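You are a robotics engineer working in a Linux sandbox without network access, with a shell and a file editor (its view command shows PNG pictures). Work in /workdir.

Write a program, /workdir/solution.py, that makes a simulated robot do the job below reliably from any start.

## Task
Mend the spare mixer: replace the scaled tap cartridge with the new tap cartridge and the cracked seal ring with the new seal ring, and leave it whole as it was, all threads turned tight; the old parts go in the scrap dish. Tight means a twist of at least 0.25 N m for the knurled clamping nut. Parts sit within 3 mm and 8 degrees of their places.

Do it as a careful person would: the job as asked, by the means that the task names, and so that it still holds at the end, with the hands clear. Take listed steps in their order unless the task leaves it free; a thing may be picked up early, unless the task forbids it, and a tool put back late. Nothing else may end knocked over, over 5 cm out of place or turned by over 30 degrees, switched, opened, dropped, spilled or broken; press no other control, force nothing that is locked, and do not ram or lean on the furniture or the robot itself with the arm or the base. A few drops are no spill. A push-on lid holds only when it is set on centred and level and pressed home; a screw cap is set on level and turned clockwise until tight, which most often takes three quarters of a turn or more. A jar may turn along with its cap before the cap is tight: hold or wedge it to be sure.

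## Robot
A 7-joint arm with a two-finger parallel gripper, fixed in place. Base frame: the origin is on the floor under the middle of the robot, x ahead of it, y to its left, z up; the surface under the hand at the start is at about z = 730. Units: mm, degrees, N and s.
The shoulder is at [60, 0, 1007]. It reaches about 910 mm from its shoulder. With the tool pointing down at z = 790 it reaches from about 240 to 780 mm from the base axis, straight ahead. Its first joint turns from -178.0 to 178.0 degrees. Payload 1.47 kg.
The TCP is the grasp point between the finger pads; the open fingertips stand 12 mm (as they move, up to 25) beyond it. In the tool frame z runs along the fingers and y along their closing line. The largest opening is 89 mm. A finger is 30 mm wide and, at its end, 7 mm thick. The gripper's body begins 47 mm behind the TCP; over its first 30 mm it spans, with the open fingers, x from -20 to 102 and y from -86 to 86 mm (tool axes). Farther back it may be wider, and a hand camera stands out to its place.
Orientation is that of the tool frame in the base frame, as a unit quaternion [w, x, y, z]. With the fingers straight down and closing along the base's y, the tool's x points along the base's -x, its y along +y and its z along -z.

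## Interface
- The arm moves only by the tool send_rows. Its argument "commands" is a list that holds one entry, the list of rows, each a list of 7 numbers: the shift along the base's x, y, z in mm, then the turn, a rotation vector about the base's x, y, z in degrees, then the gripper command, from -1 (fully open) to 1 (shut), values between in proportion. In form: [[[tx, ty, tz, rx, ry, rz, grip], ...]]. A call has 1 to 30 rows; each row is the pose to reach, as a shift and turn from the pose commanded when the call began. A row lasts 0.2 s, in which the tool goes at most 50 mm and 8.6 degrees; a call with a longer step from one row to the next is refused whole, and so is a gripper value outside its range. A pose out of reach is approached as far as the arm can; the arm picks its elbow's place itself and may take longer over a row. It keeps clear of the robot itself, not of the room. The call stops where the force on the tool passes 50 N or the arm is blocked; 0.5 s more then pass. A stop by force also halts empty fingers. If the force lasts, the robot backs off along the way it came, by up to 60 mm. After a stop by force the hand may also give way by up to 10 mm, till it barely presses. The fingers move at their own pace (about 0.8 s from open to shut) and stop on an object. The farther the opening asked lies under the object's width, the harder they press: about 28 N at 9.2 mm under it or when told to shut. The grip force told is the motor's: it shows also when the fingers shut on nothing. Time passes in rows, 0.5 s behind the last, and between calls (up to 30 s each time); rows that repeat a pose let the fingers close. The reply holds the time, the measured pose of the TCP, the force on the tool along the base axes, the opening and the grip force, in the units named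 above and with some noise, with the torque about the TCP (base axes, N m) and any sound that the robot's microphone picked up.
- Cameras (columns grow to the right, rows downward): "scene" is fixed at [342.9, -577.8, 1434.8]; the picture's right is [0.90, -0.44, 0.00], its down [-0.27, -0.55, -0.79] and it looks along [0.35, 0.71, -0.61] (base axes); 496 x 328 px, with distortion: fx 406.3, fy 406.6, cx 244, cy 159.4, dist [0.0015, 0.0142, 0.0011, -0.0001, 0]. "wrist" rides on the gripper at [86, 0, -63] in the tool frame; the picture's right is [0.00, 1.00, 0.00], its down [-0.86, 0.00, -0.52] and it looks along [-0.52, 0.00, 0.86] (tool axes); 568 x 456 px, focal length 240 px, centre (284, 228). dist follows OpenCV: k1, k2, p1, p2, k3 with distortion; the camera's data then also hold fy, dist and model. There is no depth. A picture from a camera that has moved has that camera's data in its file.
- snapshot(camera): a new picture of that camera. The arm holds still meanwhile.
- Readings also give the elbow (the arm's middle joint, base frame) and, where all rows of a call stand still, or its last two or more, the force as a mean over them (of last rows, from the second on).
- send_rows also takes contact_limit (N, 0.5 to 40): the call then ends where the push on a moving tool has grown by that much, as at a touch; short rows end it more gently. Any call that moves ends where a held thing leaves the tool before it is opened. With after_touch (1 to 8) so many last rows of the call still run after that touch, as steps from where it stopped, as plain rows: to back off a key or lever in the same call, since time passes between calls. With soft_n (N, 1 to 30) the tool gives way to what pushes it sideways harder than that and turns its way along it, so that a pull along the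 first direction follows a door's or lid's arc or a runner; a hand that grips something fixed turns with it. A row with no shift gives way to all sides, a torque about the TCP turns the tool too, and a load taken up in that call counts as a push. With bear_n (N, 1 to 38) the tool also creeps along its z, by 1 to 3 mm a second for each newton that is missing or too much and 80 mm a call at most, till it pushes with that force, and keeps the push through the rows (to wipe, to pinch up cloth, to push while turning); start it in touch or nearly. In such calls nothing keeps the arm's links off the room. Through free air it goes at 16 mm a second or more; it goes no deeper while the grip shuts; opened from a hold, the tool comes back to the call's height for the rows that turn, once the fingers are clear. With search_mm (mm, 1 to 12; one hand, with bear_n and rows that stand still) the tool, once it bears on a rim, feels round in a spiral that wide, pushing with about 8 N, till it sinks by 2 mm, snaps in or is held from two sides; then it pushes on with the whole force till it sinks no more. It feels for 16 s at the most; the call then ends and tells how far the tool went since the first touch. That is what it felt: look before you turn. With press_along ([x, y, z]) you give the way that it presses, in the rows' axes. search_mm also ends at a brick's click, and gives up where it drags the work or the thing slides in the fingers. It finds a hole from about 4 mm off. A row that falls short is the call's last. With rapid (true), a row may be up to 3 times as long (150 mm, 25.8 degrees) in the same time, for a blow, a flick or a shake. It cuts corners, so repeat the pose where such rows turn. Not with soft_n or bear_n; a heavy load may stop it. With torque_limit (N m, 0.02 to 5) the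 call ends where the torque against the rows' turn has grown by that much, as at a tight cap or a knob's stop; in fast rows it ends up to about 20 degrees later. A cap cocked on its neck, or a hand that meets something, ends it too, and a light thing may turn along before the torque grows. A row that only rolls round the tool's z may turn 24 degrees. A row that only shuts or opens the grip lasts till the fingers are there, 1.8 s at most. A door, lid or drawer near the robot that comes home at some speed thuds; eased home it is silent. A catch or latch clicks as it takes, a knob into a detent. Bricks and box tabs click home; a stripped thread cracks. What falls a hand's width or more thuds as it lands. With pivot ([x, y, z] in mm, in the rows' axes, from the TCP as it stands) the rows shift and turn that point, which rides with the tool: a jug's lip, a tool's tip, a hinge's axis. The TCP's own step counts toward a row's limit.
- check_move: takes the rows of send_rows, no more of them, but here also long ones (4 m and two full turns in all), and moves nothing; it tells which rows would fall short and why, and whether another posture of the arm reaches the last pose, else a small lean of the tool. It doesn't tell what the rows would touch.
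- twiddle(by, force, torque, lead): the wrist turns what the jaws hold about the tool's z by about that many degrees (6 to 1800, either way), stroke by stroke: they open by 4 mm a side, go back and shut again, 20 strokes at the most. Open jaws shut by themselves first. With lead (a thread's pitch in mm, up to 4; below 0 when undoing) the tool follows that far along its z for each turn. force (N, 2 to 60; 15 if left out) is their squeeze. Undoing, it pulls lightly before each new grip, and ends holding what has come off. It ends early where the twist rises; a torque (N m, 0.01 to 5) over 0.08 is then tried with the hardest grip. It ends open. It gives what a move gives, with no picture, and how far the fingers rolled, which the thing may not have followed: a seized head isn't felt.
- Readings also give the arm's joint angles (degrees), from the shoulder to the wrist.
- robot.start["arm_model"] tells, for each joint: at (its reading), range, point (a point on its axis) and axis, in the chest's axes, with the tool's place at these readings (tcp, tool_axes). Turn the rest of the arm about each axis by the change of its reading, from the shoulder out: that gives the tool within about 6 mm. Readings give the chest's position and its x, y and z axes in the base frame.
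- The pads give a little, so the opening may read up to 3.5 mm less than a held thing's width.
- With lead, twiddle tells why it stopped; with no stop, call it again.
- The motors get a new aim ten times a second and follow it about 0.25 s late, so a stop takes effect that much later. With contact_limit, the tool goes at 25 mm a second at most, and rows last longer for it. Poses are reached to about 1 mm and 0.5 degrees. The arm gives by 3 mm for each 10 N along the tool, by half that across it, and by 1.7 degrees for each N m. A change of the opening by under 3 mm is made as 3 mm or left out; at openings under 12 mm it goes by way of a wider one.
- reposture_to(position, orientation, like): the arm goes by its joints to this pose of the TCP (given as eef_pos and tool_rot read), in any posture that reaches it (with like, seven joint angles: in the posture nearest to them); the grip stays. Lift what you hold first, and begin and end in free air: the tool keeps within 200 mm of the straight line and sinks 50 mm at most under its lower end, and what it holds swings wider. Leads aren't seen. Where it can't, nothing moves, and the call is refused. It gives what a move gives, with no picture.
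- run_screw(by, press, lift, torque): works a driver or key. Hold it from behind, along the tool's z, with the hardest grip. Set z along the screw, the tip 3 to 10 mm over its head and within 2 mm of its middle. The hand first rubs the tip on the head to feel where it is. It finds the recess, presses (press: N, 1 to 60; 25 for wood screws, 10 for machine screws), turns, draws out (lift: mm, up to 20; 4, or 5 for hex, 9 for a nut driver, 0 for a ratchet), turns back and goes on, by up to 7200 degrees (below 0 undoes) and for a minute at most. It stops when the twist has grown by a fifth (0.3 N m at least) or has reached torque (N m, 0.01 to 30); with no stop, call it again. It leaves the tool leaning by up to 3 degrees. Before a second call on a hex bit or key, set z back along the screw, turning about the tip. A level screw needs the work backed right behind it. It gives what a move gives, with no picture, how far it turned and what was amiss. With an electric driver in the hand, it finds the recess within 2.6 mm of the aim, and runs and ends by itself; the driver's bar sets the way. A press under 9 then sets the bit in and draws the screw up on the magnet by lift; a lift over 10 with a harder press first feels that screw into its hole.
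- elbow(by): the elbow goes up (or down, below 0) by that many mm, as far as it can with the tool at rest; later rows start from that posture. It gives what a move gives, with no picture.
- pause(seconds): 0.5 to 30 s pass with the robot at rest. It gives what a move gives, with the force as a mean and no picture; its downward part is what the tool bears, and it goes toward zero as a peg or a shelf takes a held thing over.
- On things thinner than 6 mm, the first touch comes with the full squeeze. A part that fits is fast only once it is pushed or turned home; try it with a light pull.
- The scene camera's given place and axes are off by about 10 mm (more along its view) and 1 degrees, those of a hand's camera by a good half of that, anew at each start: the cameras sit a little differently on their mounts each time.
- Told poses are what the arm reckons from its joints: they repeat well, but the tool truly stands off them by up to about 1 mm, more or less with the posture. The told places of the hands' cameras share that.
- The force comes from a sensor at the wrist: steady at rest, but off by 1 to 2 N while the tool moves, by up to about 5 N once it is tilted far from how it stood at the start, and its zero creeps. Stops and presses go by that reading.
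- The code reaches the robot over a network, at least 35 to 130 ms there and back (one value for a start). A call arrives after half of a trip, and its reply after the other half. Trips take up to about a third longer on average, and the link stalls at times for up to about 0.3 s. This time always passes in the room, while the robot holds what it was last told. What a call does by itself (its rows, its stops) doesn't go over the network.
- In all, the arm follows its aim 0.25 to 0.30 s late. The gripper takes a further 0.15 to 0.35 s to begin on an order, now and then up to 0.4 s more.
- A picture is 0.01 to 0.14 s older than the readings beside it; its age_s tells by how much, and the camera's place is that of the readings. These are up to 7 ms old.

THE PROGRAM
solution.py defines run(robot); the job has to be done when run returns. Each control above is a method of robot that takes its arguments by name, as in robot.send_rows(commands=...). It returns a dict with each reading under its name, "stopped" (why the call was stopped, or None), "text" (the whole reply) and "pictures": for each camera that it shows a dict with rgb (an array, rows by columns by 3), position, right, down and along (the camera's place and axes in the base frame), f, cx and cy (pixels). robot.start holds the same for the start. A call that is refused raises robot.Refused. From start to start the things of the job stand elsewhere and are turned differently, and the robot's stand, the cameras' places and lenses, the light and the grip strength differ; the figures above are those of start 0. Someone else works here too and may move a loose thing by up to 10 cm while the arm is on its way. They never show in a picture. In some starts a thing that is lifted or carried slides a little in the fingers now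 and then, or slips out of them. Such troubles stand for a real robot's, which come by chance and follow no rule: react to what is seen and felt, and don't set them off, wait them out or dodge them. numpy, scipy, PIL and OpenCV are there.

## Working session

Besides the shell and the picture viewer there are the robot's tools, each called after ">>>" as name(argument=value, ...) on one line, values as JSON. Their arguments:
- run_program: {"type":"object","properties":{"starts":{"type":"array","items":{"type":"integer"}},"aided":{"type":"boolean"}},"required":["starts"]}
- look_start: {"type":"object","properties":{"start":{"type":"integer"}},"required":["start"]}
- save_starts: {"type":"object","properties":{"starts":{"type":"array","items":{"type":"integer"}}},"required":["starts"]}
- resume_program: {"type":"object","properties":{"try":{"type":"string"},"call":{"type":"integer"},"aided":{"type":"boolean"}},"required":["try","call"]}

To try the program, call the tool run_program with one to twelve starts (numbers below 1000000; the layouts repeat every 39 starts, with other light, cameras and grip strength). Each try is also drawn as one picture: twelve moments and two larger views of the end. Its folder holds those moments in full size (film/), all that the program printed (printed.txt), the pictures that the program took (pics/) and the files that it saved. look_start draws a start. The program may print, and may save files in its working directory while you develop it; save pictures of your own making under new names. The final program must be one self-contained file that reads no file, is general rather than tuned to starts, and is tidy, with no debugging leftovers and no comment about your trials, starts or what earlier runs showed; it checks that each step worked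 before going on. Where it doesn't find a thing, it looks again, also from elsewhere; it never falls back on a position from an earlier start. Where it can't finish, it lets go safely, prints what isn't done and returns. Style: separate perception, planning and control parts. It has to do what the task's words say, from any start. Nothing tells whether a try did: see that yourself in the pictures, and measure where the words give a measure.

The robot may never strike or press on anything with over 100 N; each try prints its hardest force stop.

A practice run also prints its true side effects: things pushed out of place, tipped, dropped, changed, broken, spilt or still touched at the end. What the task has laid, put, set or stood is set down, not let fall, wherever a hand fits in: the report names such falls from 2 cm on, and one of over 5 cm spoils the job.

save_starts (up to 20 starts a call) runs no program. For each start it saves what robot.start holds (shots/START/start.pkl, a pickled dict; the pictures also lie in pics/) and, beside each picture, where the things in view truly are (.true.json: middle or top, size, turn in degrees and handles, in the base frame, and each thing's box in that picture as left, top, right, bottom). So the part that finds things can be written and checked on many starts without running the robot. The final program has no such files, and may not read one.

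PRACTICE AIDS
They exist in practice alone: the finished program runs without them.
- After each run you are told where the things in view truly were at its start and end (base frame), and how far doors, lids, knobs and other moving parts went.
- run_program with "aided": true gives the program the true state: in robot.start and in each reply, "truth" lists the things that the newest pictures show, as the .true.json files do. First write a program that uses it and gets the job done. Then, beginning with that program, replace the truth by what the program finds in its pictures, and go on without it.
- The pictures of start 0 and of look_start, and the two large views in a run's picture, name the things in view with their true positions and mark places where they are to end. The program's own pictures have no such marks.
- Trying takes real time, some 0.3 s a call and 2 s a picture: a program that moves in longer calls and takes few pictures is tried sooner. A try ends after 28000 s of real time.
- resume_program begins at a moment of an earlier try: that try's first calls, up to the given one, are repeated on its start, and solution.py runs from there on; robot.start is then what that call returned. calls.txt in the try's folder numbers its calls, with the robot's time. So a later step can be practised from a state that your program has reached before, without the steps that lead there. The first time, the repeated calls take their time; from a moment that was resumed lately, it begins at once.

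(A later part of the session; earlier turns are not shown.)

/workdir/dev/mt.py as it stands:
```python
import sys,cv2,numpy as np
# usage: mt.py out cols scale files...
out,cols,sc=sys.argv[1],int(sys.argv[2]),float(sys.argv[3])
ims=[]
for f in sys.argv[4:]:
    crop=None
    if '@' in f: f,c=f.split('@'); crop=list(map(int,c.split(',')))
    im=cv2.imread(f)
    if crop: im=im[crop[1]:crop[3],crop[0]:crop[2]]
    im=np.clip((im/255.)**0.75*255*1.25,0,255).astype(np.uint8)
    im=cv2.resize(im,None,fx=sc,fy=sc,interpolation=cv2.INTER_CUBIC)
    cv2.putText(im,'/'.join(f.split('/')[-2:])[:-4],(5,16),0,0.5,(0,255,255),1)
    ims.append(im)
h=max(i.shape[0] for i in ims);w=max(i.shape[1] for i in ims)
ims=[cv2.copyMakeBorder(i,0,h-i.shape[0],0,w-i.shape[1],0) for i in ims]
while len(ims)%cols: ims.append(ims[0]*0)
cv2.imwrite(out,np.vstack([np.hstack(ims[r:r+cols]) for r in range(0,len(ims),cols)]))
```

>>> run_program(starts=[13,24,36], aided=true)

```text
start 13: the program ran to its end; ended at 62 s after 45 calls; force stops 0; side effects: none; picture: runs/029_start13/film.png
truly, at the start (base frame, mm): new tap cartridge middle [523.0, 268.0, 764.0], turned 6.0 degrees; new seal ring middle [521.0, 97.0, 734.0], turned 177.0 degrees; dome cover middle [615.0, 58.0, 854.0], turned -90.0 degrees; tap handle middle [615.0, 19.0, 889.0], turned -90.0 degrees; scrap dish top [609.0, -200.0, 734.0], turned -122.0 degrees
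truly, at the end (base frame, mm): new tap cartridge middle [523.0, 268.0, 764.0], turned 6.0 degrees; new seal ring middle [521.0, 97.0, 734.0], turned 177.0 degrees; dome cover middle [615.0, 58.0, 854.0], turned -90.0 degrees; tap handle middle [615.0, 19.0, 889.0], turned -90.0 degrees; scrap dish top [609.0, -200.0, 734.0], turned -122.0 degrees; scrap dish middle [609.0, -200.0, 744.0], turned -122.0 degrees; tap leaflet middle [841.0, -66.0, 863.0], turned -98.0 degrees
[1 rep] p=[ 515.2   57.9 1080.3] y=-90.3 F=[-0.5  0.1  0. ] Tz=-0.01 w=88.8 g=0 j7=-82 
   TRUTH new tap cartridge [523.0, 268.0, 764.0] 6.0 0 [730.0, 798.0]
   TRUTH new seal ring [521.0, 97.0, 734.0] 177.0 0 [730.0, 738.0]
   TRUTH dome cover [615.0, 58.0, 854.0] -90.0 0 [834.0, 875.0]
   TRUTH tap handle [615.0, 19.0, 889.0] -90.0 0 [876.0, 902.0]
   TRUTH scrap dish [609.0, -200.0, 744.0] -122.0 0 [730.0, 758.0]
   TRUTH tap leaflet [841.0, -66.0, 863.0] -98.0 0 [730.0, 995.0]
   TRUTH cracked seal ring [615.0, 58.0, 836.0] -90.0 0 [832.0, 840.0]

start 24: the program ran to its end; ended at 66 s after 45 calls; force stops 0; side effects: none; picture: runs/029_start24/film.png
truly, at the start (base frame, mm): new tap cartridge middle [459.0, 102.0, 764.0], turned 127.0 degrees; new seal ring middle [555.0, 231.0, 734.0], turned 136.0 degrees; dome cover middle [615.0, 8.0, 854.0], turned -90.0 degrees; tap handle middle [615.0, -31.0, 889.0], turned -90.0 degrees; scrap dish top [616.0, -257.0, 734.0], turned -78.0 degrees
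truly, at the end (base frame, mm): new tap cartridge middle [459.0, 102.0, 764.0], turned 127.0 degrees; new seal ring middle [555.0, 231.0, 734.0], turned 136.0 degrees; dome cover middle [615.0, 8.0, 854.0], turned -90.0 degrees; tap handle middle [615.0, -31.0, 889.0], turned -90.0 degrees; scrap dish top [616.0, -257.0, 734.0], turned -78.0 degrees; scrap dish middle [616.0, -257.0, 744.0], turned -78.0 degrees; tap leaflet middle [804.0, 76.0, 863.0], turned -100.0 degrees
[1 rep] p=[ 515.2    7.9 1079.8] y=-90.2 F=[-0.1 -0.3 -0.3] Tz=0.0 w=88.8 g=0 j7=-89 
   TRUTH new tap cartridge [459.0, 102.0, 764.0] 127.0 0 [730.0, 798.0]
   TRUTH new seal ring [555.0, 231.0, 734.0] 136.0 0 [730.0, 738.0]
   TRUTH dome cover [615.0, 8.0, 854.0] -90.0 0 [834.0, 875.0]
   TRUTH tap handle [615.0, -31.0, 889.0] -90.0 0 [876.0, 902.0]
   TRUTH scrap dish [616.0, -257.0, 744.0] -78.0 0 [730.0, 758.0]
   TRUTH tap leaflet [804.0, 76.0, 863.0] -100.0 0 [730.0, 995.0]
   TRUTH cracked seal ring [615.0, 8.0, 836.0] -90.0 0 [832.0, 840.0]

start 36: the program ran to its end; ended at 62 s after 45 calls; force stops 0; side effects: none; picture: runs/029_start36/film.png
truly, at the start (base frame, mm): new tap cartridge middle [442.0, 132.0, 764.0], turned 80.0 degrees; new seal ring middle [463.0, -17.0, 734.0], turned -46.0 degrees; dome cover middle [615.0, 7.0, 854.0], turned -90.0 degrees; tap handle middle [615.0, -32.0, 889.0], turned -90.0 degrees; scrap dish top [705.0, -292.0, 734.0], turned -93.0 degrees
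truly, at the end (base frame, mm): new tap cartridge middle [442.0, 132.0, 764.0], turned 80.0 degrees; new seal ring middle [463.0, -17.0, 734.0], turned -46.0 degrees; dome cover middle [615.0, 7.0, 854.0], turned -90.0 degrees; tap handle middle [615.0, -32.0, 889.0], turned -90.0 degrees; scrap dish top [705.0, -292.0, 734.0], turned -93.0 degrees; scrap dish middle [705.0, -292.0, 744.0], turned -93.0 degrees; tap leaflet middle [784.0, 28.0, 863.0], turned -97.0 degrees
[1 rep] p=[ 515.     6.7 1080. ] y=-89.9 F=[0.  0.1 0.3] Tz=0.0 w=88.7 g=0 j7=-89 
!! None  [317.0, -122.9, 1092.3]
out of reach, approached as far as the arm can: row 3 (row 3: the arm is stretched; short by 7.0 mm and 7.0 degrees)
joints allow a turn about the tool's z of: [240.0, -120.0]
chest position: [0.0, -0.0, 1006.9]
chest axes: [[1.0, 0.0, 0.0], [0.0, 1.0, 0.0], [0.0, 0.0, 1.0]]
   TRUTH new tap cartridge [442.0, 132.0, 764.0] 80.0 0 [730.0, 798.0]
   TRUTH new seal ring [463.0, -17.0, 734.0] -46.0 0 [730.0, 738.0]
   TRUTH dome cover [615.0, 7.0, 854.0] -90.0 0 [834.0, 875.0]
   TRUTH tap handle [615.0, -32.0, 889.0] -90.0 0 [876.0, 902.0]
   TRUTH scrap dish [705.0, -292.0, 744.0] -93.0 0 [730.0, 758.0]
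   TRUTH tap leaflet [784.0, 28.0, 863.0] -97.0 0 [730.0, 995.0]
   TRUTH cracked seal ring [615.0, 7.0, 836.0] -90.0 0 [832.0, 840.0]
```

```bash
cd /workdir; d=$(ls -d runs/*start13 | tail -1); echo $d;  python3 dev/mt.py tmp/m.png 4 0.85 $d/v{00,01,02,03,04,05,06,08,10,11,13,16}.png
```

```text
runs/029_start13
```

View /workdir/tmp/m.png

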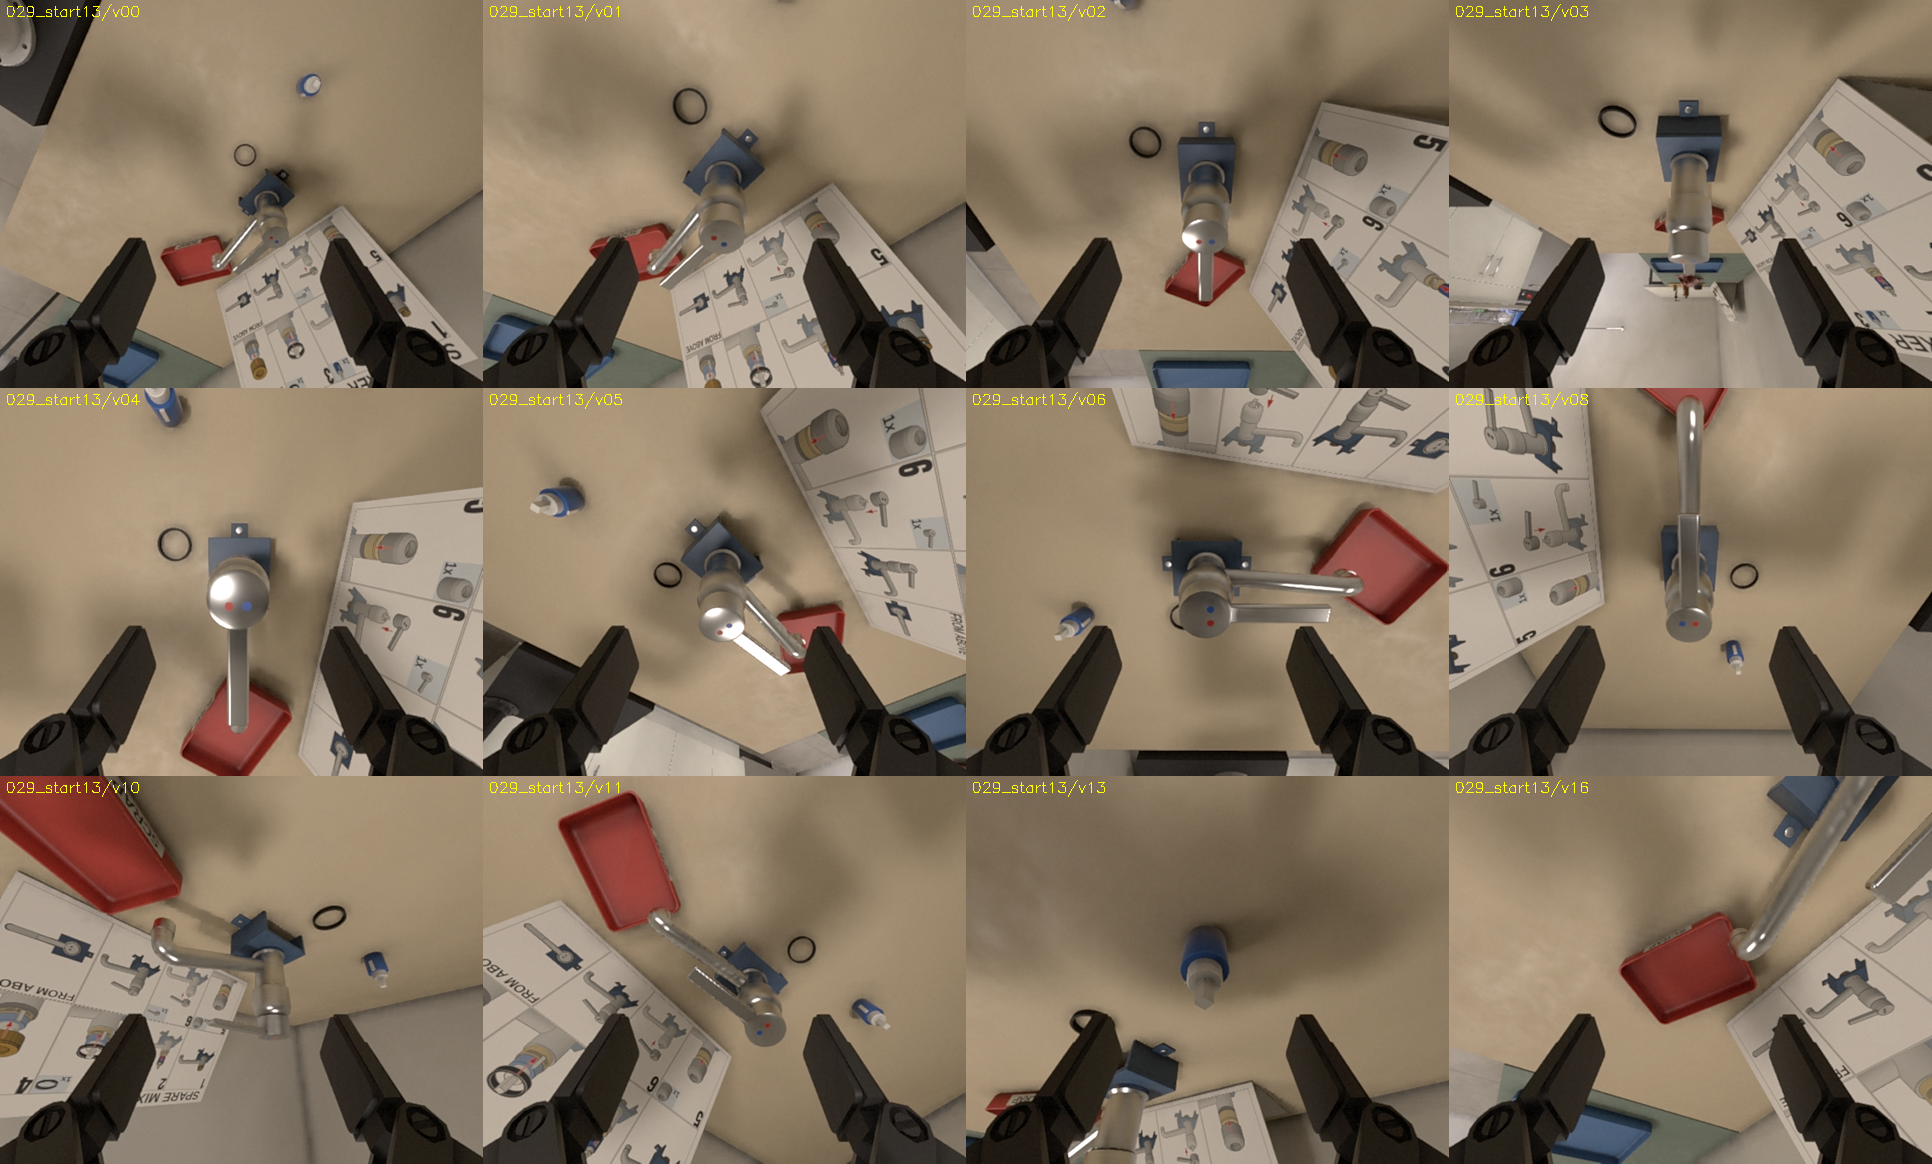

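```bash
cd /workdir; d=runs/029_start13; e=runs/029_start24; f=runs/029_start36; python3 dev/mt.py tmp/m.png 4 3 $d/v03.png@200,100,360,320 $d/v06.png@200,150,360,310 $d/v10.png@240,140,400,320 $d/v05.png@210,130,370,310 $d/v12.png@205,150,365,310 $d/v15.png@205,150,365,310 $e/v13.png@205,150,365,310 $e/v14.png@205,150,365,310 $e/v15.png@205,150,365,310  $f/v13.png@205,150,365,310 $f/v14.png@205,150,365,310 $f/v15.png@205,150,365,310
```

```text
(no output)
```

View /workdir/tmp/m.png

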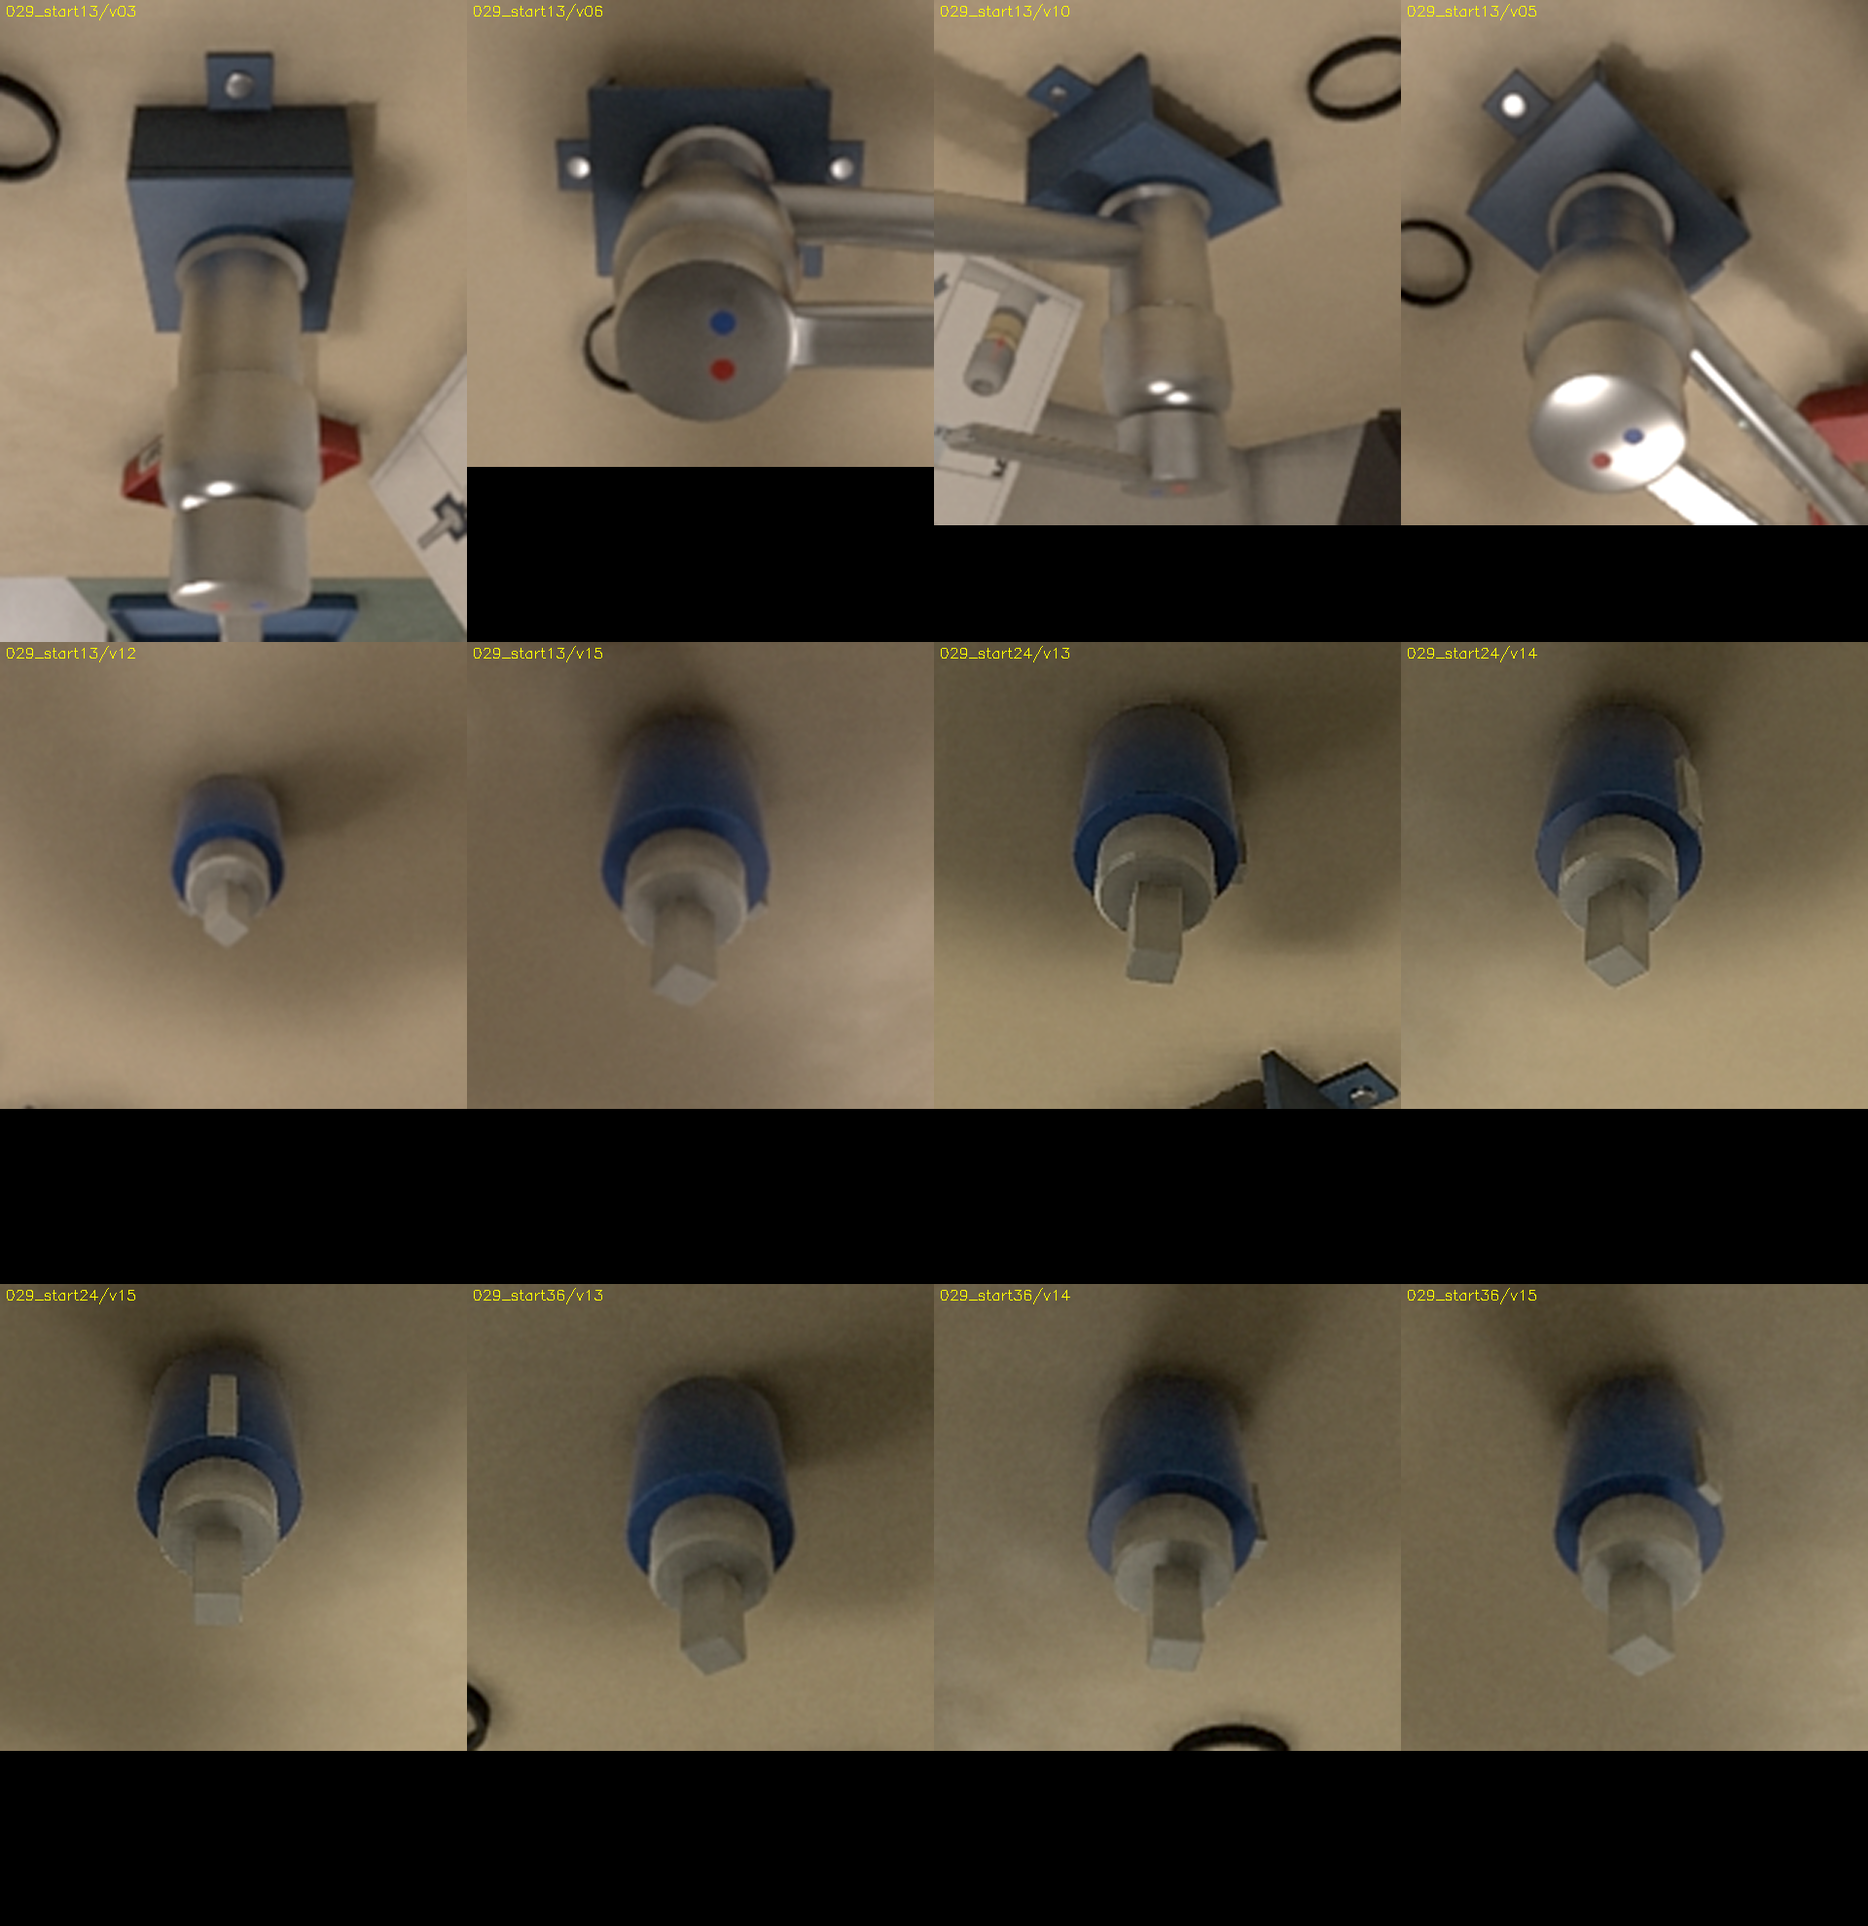

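```bash
cd /workdir; python3 - <<'E'
import pickle,glob,numpy as np
np.set_printoptions(precision=2,suppress=True,linewidth=200)
for f in sorted(glob.glob('runs/029_start13/v*.pkl'))+sorted(glob.glob('runs/029_start24/v0*.pkl')):
    d=pickle.load(open(f,'rb'))
    C=np.c_[d['right'],d['down'],d['along']]
    print(f[-14:],d['R'].T@(d['position']-d['p']),(d['R'].T@C)[:,2]*100,(d['R'].T@C)[:,0]*100,d['age_s'])
for s in range(0,39,5):
    st=pickle.load(open(f'shots/{s}/start.pkl','rb')); d=st['pictures']['wrist']
    from scipy.spatial.transform import Rotation as Rot
    q=st['tool_rot']; R=Rot.from_quat([*q[1:],q[0]]).as_matrix()
    print(s,R.T@(d['position']-np.array(st['eef_pos'])),R.T@d['along']*100, st['chest position'])
E
```

```text
tart13/v00.pkl [ 86.21   0.64 -63.36] [-51.61   0.07  85.65] [ -0.16 100.    -0.18] 0.105
tart13/v01.pkl [ 86.16   0.82 -63.22] [-51.58   0.18  85.68] [ -0.13 100.    -0.29] 0.11
tart13/v02.pkl [ 86.77   0.66 -63.03] [-51.75  -0.1   85.56] [ -0.23 100.    -0.01] 0.104
tart13/v03.pkl [ 86.5    0.23 -63.33] [-51.77   0.01  85.56] [ -0.13 100.    -0.11] 0.09
tart13/v04.pkl [ 86.62   0.73 -62.83] [-51.66  -0.11  85.62] [ -0.12 100.     0.04] 0.116
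tart13/v05.pkl [ 86.95  -0.08 -63.03] [-51.6   -0.1   85.66] [ -0.04 100.     0.09] 0.099
tart13/v06.pkl [ 86.68  -0.64 -63.1 ] [-51.69  -0.18  85.6 ] [ -0.15 100.     0.12] 0.115
tart13/v07.pkl [ 86.29  -0.47 -63.45] [-51.58  -0.16  85.67] [ -0.11 100.     0.13] 0.098
tart13/v08.pkl [ 86.    -0.54 -63.1 ] [-51.73  -0.03  85.58] [ -0.23 100.    -0.1 ] 0.102
tart13/v09.pkl [ 85.37  -0.25 -63.54] [-51.63  -0.05  85.64] [ -0.18 100.    -0.05] 0.1
tart13/v10.pkl [ 85.4    0.08 -62.79] [-51.75  -0.02  85.57] [-0.16 99.99 -0.07] 0.118
tart13/v11.pkl [ 85.64  -0.41 -63.31] [-51.85   0.06  85.52] [  0.01 100.01  -0.06] 0.112
tart13/v12.pkl [ 85.9    0.33 -63.4 ] [-51.59  -0.05  85.67] [-0.08 99.99  0.  ] 0.103
tart13/v13.pkl [ 86.27   0.65 -63.35] [-51.71   0.08  85.6 ] [  0.04 100.    -0.07] 0.109
tart13/v14.pkl [ 86.65   0.24 -63.2 ] [-51.69  -0.01  85.6 ] [ -0.14 100.    -0.09] 0.092
tart13/v15.pkl [ 86.81   0.23 -63.3 ] [-51.68  -0.19  85.61] [ -0.09 100.     0.16] 0.109
tart13/v16.pkl [ 86.15   0.49 -63.12] [-51.64   0.04  85.64] [ -0.25 100.    -0.19] 0.103
tart13/v17.pkl [ 86.77   0.37 -63.2 ] [-51.67  -0.14  85.62] [ -0.17 100.     0.06] 0.107
tart13/v18.pkl [ 85.86  -0.72 -62.99] [-51.64  -0.09  85.63] [ -0.15 100.01   0.03] 0.116
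tart24/v00.pkl [ 85.56  -0.22 -63.53] [-51.84   0.02  85.52] [ -0.1  100.    -0.09] 0.096
tart24/v01.pkl [ 85.55  -0.31 -63.66] [-51.94   0.08  85.46] [  0.12 100.    -0.02] 0.099
tart24/v02.pkl [ 85.29  -0.21 -63.38] [-51.79   0.35  85.55] [  0.26 100.    -0.25] 0.121
tart24/v03.pkl [ 85.38   0.07 -63.09] [-51.75   0.23  85.56] [  0.22 100.    -0.15] 0.118
tart24/v04.pkl [ 85.82   0.11 -63.26] [-51.91   0.08  85.47] [  0.2  100.     0.03] 0.096
tart24/v05.pkl [ 85.96   0.19 -63.15] [-51.88   0.45  85.49] [  0.42 100.    -0.27] 0.098
tart24/v06.pkl [ 86.26   0.69 -63.33] [-51.58   0.29  85.67] [  0.23 100.    -0.2 ] 0.1
tart24/v07.pkl [ 86.55   0.08 -63.42] [-51.49   0.24  85.73] [  0.24 100.    -0.13] 0.126
tart24/v08.pkl [ 86.5   -0.38 -63.6 ] [-51.49  -0.06  85.72] [  0.21 100.     0.2 ] 0.128
tart24/v09.pkl [ 86.69  -0.49 -63.21] [-51.55  -0.05  85.69] [  0.14 100.01   0.14] 0.111
0 [ 86.93   0.07 -63.33] [-51.93  -0.05  85.47] [0.0, -0.0, 1006.9]
5 [ 86.7   -0.53 -63.1 ] [-51.85  -0.1   85.51] [0.0, -0.1, 1006.9]
10 [ 86.63   0.23 -63.23] [-51.85   0.08  85.51] [0.0, -0.2, 1007.1]
15 [ 85.57   0.7  -63.07] [-51.73   0.02  85.58] [-0.1, 0.1, 1006.9]
20 [ 85.87   1.   -63.17] [-51.6   -0.27  85.65] [-0.0, -0.2, 1007.0]
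25 [ 85.8   -0.83 -63.  ] [-51.73   0.14  85.58] [-0.2, -0.0, 1007.0]
30 [ 85.57  -0.   -63.17] [-51.73  -0.08  85.58] [0.1, 0.0, 1007.0]
35 [ 86.3   0.6 -63.5] [-51.78   0.17  85.54] [0.0, 0.1, 1007.2]
```

```bash
mkdir -p /workdir/src; cd /workdir; cat > src/0_head.py <<'E'
"""Mend a mixer tap: strip it, renew its cartridge and seal ring, and put it together again.

The file has five parts: geometry, the shapes of the things, perception, planning and control,
and last the job that ties them together.  Units are mm, degrees, N and N m.  A pose is a 4 x 4
matrix in the robot's base frame.
"""
import itertools

import cv2
import numpy as np
from scipy.spatial.transform import Rotation


class Trouble(Exception):
    """A step did not work out."""
E
cat > src/1_geometry.py <<'E'


# =====================================================================================
# Geometry
# =====================================================================================

UP = np.array([0.0, 0.0, 1.0])


def wrap(angle):
    return (angle + 180.0) % 360.0 - 180.0


def unit(vector):
    vector = np.asarray(vector, float)
    return vector / np.maximum(np.linalg.norm(vector, axis=-1, keepdims=True), 1e-9)


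def heading(vector):
    return float(np.degrees(np.arctan2(vector[1], vector[0])))


def level(angle):
    """The level unit vector with this heading."""
    return np.array([np.cos(np.radians(angle)), np.sin(np.radians(angle)), 0.0])


def shift(x, y=0.0, z=0.0):
    pose = np.eye(4)
    pose[:3, 3] = x if np.ndim(x) else (x, y, z)
    return pose


def turn(x, y=0.0, z=0.0):
    """The pose that turns by this rotation vector."""
    pose = np.eye(4)
    pose[:3, :3] = cv2.Rodrigues(np.radians(np.array(x if np.ndim(x) else (x, y, z), float)))[0]
    return pose


def upright(x, y, z, yaw=0.0):
    return shift(x, y, z) @ turn(0, 0, yaw)


def inverse(pose):
    result = np.eye(4)
    result[:3, :3] = pose[:3, :3].T
    result[:3, 3] = -pose[:3, :3].T @ pose[:3, 3]
    return result


def apply(pose, points):
    return np.asarray(points, float) @ pose[:3, :3].T + pose[:3, 3]


def turn_between(start, end):
    """The rotation vector, in base axes, that turns one pose into the other."""
    return Rotation.from_matrix(end[:3, :3] @ start[:3, :3].T).as_rotvec(degrees=True)


def turned_about(pose, point, vector):
    return shift(point) @ turn(vector) @ shift(-np.asarray(point)) @ pose


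def tilt_of(pose):
    return float(np.degrees(np.arccos(np.clip(pose[2, 2], -1.0, 1.0))))


def apart(one, other):
    return float(np.linalg.norm(one[:3, 3] - other[:3, 3]))


class Lathe:
    """A solid of revolution about its z axis, from a closed outline of (radius, z) corners."""

    CELL = 0.25

    def __init__(self, outline, rims=(), flanks=(), pose=None):
        """Rims and flanks list the corners and sides of the outline that show as edges."""
        self.outline = np.array(outline, float)
        self.rims, self.flanks = rims, flanks
        self.pose = np.eye(4) if pose is None else pose
        self.radius = self.outline[:, 0].max()
        self.low, self.high = self.outline[:, 1].min(), self.outline[:, 1].max()
        both = np.vstack([self.outline, self.outline[::-1] * (-1, 1)]) - (0, self.low)
        cells = np.round(both / self.CELL).astype(np.int32) + 4
        solid = np.zeros((cells[:, 1].max() + 5, cells[:, 0].max() + 5), np.uint8)
        count = len(self.outline)
        cv2.fillPoly(solid, [cells[:count]], 1)
        cv2.fillPoly(solid, [cells[count:]], 1)
        self.solid = cv2.erode(solid, np.ones((5, 5), np.uint8)) > 0

    def edges(self, eye, step):
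        points, tangents = [np.empty((0, 3))], [np.empty((0, 3))]
        for radius, z in self.outline[list(self.rims)]:
            angle = np.linspace(0, 2 * np.pi, max(12, int(2 * np.pi * radius / step)), False)
            cos, sin = np.cos(angle), np.sin(angle)
            points.append(np.c_[radius * cos, radius * sin, 0 * cos + z])
            tangents.append(np.c_[-sin, cos, 0 * cos])
        for index in self.flanks:
            (r0, z0), (r1, z1) = self.outline[index], self.outline[index + 1]
            grazing = (r0 + (r1 - r0) / (z1 - z0) * (eye[2] - z0)) / max(np.hypot(*eye[:2]), 1e-6)
            if abs(grazing) < 0.98:
                for side in (-1, 1):
                    out = level(heading(eye) + side * np.degrees(np.arccos(grazing)))
                    line = sample_line(out * r0 + UP * z0, out * r1 + UP * z1, step)
                    points.append(line[0])
                    tangents.append(line[1])
        return np.vstack(points), np.vstack(tangents)

    def hides(self, points, eye):
        reach = np.array([self.radius, self.radius])
        near, far = crossing(points, eye, np.r_[-reach, self.low], np.r_[reach, self.high])
        hidden = far > near
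        share = near[hidden, None] + (far - near)[hidden, None] * np.linspace(0.01, 0.99, 36)
        spots = points[hidden, None] + (eye - points[hidden])[:, None] * share[..., None]
        column = np.round(np.hypot(spots[..., 0], spots[..., 1]) / self.CELL).astype(int) + 4
        row = np.round((spots[..., 2] - self.low) / self.CELL).astype(int) + 4
        hidden[hidden] = self.solid[row, np.minimum(column, self.solid.shape[1] - 1)].any(axis=1)
        return hidden


class Block:
    """A box between two corners; of its edges, those of the named kinds show."""

    def __init__(self, low, high, shown=("top", "sides", "foot"), pose=None):
        self.low, self.high = np.minimum(low, high) * 1.0, np.maximum(low, high) * 1.0
        self.shown = shown
        self.pose = np.eye(4) if pose is None else pose

    def edges(self, eye, step):
        (x0, y0, z0), (x1, y1, z1) = self.low, self.high
        corners = [(x0, y0), (x1, y0), (x1, y1), (x0, y1), (x0, y0)]
        lines = [(np.empty((0, 3)), np.empty((0, 3)))]
        for one, other in zip(corners, corners[1:]):
            ends = {"top": ((*one, z1), (*other, z1)), "foot": ((*one, z0), (*other, z0)),
                    "sides": ((*one, z0), (*one, z1))}
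            lines += [sample_line(*ends[kind], step) for kind in self.shown]
        return np.vstack([line[0] for line in lines]), np.vstack([line[1] for line in lines])

    def hides(self, points, eye):
        near, far = crossing(points, eye, self.low + 0.3, self.high - 0.3)
        return far > near


def sample_line(start, end, step):
    """Evenly spread points of a line, and its direction at each."""
    start, end = np.array(start, float), np.array(end, float)
    count = int(round(np.linalg.norm(end - start) / step))
    share = (np.arange(count) + 0.5) / max(count, 1)
    return start + share[:, None] * (end - start), np.tile(unit(end - start), (count, 1))


def crossing(points, eye, low, high):
    """Where the sight lines from the points (0) to the eye (1) enter and leave a box."""
    ray = eye - points
    ray = np.where(np.abs(ray) < 1e-9, 1e-9, ray)
    one, other = (low - points) / ray, (high - points) / ray
    return (np.maximum(np.minimum(one, other).max(axis=1), 0.0),
            np.minimum(np.maximum(one, other).min(axis=1), 1.0))


def hidden_by(things, points, eye):
    """Which points the eye can't see behind the things, each a shape with its pose."""
    hidden = np.zeros(len(points), bool)
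    for shape, pose in things:
        for solid in shape:
            back = inverse(pose @ solid.pose)
            hidden[~hidden] = solid.hides(apply(back, points[~hidden]), apply(back, eye))
    return hidden


def visible_edges(shape, pose, eye, step, others=()):
    """Points on a shape's edges that the eye sees, and their directions, in the shape's frame."""
    points, tangents = [], []
    for solid in shape:
        spots, along = solid.edges(apply(inverse(pose @ solid.pose), eye), step)
        points.append(apply(solid.pose, spots))
        tangents.append(along @ solid.pose[:3, :3].T)
    points, tangents = np.vstack(points), np.vstack(tangents)
    seen = ~hidden_by([(shape, pose), *others], apply(pose, points), eye)
    return points[seen], tangents[seen]
E
cat > dev/meas.py <<'E'
# rough triangulation helpers for measuring shapes
import pickle,numpy as np,sys,cv2
np.set_printoptions(precision=1,suppress=True,linewidth=200)
def load(f): return pickle.load(open(f,'rb'))
def ray(d,u,v):
    return d['position'], d['right']*(u-d['cx'])/d['f']+d['down']*(v-d['cy'])/d['f']+d['along']
def tri(obs):
    A=np.zeros((3,3));b=np.zeros(3)
    for d,u,v in obs:
        o,r=ray(d,u,v); r=r/np.linalg.norm(r); M=np.eye(3)-np.outer(r,r); A+=M; b+=M@o
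    return np.linalg.solve(A,b)
def onz(d,u,v,z):
    o,r=ray(d,u,v); return o+r*(z-o[2])/r[2]
E
python3 - <<'E'
import sys; sys.path.insert(0,'dev')
from meas import *
v3,v6,v5,v10=[load(f'runs/029_start13/v{k:02d}.pkl') for k in (3,6,5,10)]
k=1901/1920*3
def c(x,y,x0,y0,col): return x0+(x-col*475.25)/k-0.5, y0+y/k-0.5
o=np.array([615,58,0])
p3=lambda x,y:(v3,*c(x,y,200,100,0)); p6=lambda x,y:(v6,*c(x,y,200,150,1)); p10=lambda x,y:(v10,*c(x,y,240,140,2)); p5=lambda x,y:(v5,*c(x,y,210,130,3))
print('top +x+y',tri([p3(359,181),p6(599,90),p5(1624,82)])-o)
print('top -x+y',tri([p3(130,181),p6(609,281),p5(1494,216),p10(1303,207)])-o)
print('top +x-y',tri([p3(333,336),p6(845,90),p5(1781,241)])-o)
print('foot +x+y',tri([p3(351,108),p5(1628,62)])-o)
print('tab',tri([p3(277,54),p6(567,142),p5(1544,71)])-o,tri([p3(210,54),p6(568,193),p5(1509,107)])-o)
print('screw',tri([p3(243,86),p6(588,171),p5(1540,106)])-o)
print('red',tri([p3(224,617),p6(735,376),p5(1630,468)])-o,'blue',tri([p3(262,616),p6(735,328),p5(1662,443)])-o)
E
```

```text
top +x+y [ 38.9  50.3 769.2]
top -x+y [-39.1  50.  769.1]
top +x-y [ 38.6 -44.2 769.6]
foot +x+y [ 37.8  48.7 730.7]
tab [ 10.7  72.4 732.6] [-12.1  73.4 733.8]
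screw [ -1.1  63.5 736.9]
red [ -7.2  -0.8 901.9] blue [  4.9  -0.8 901.5]
```

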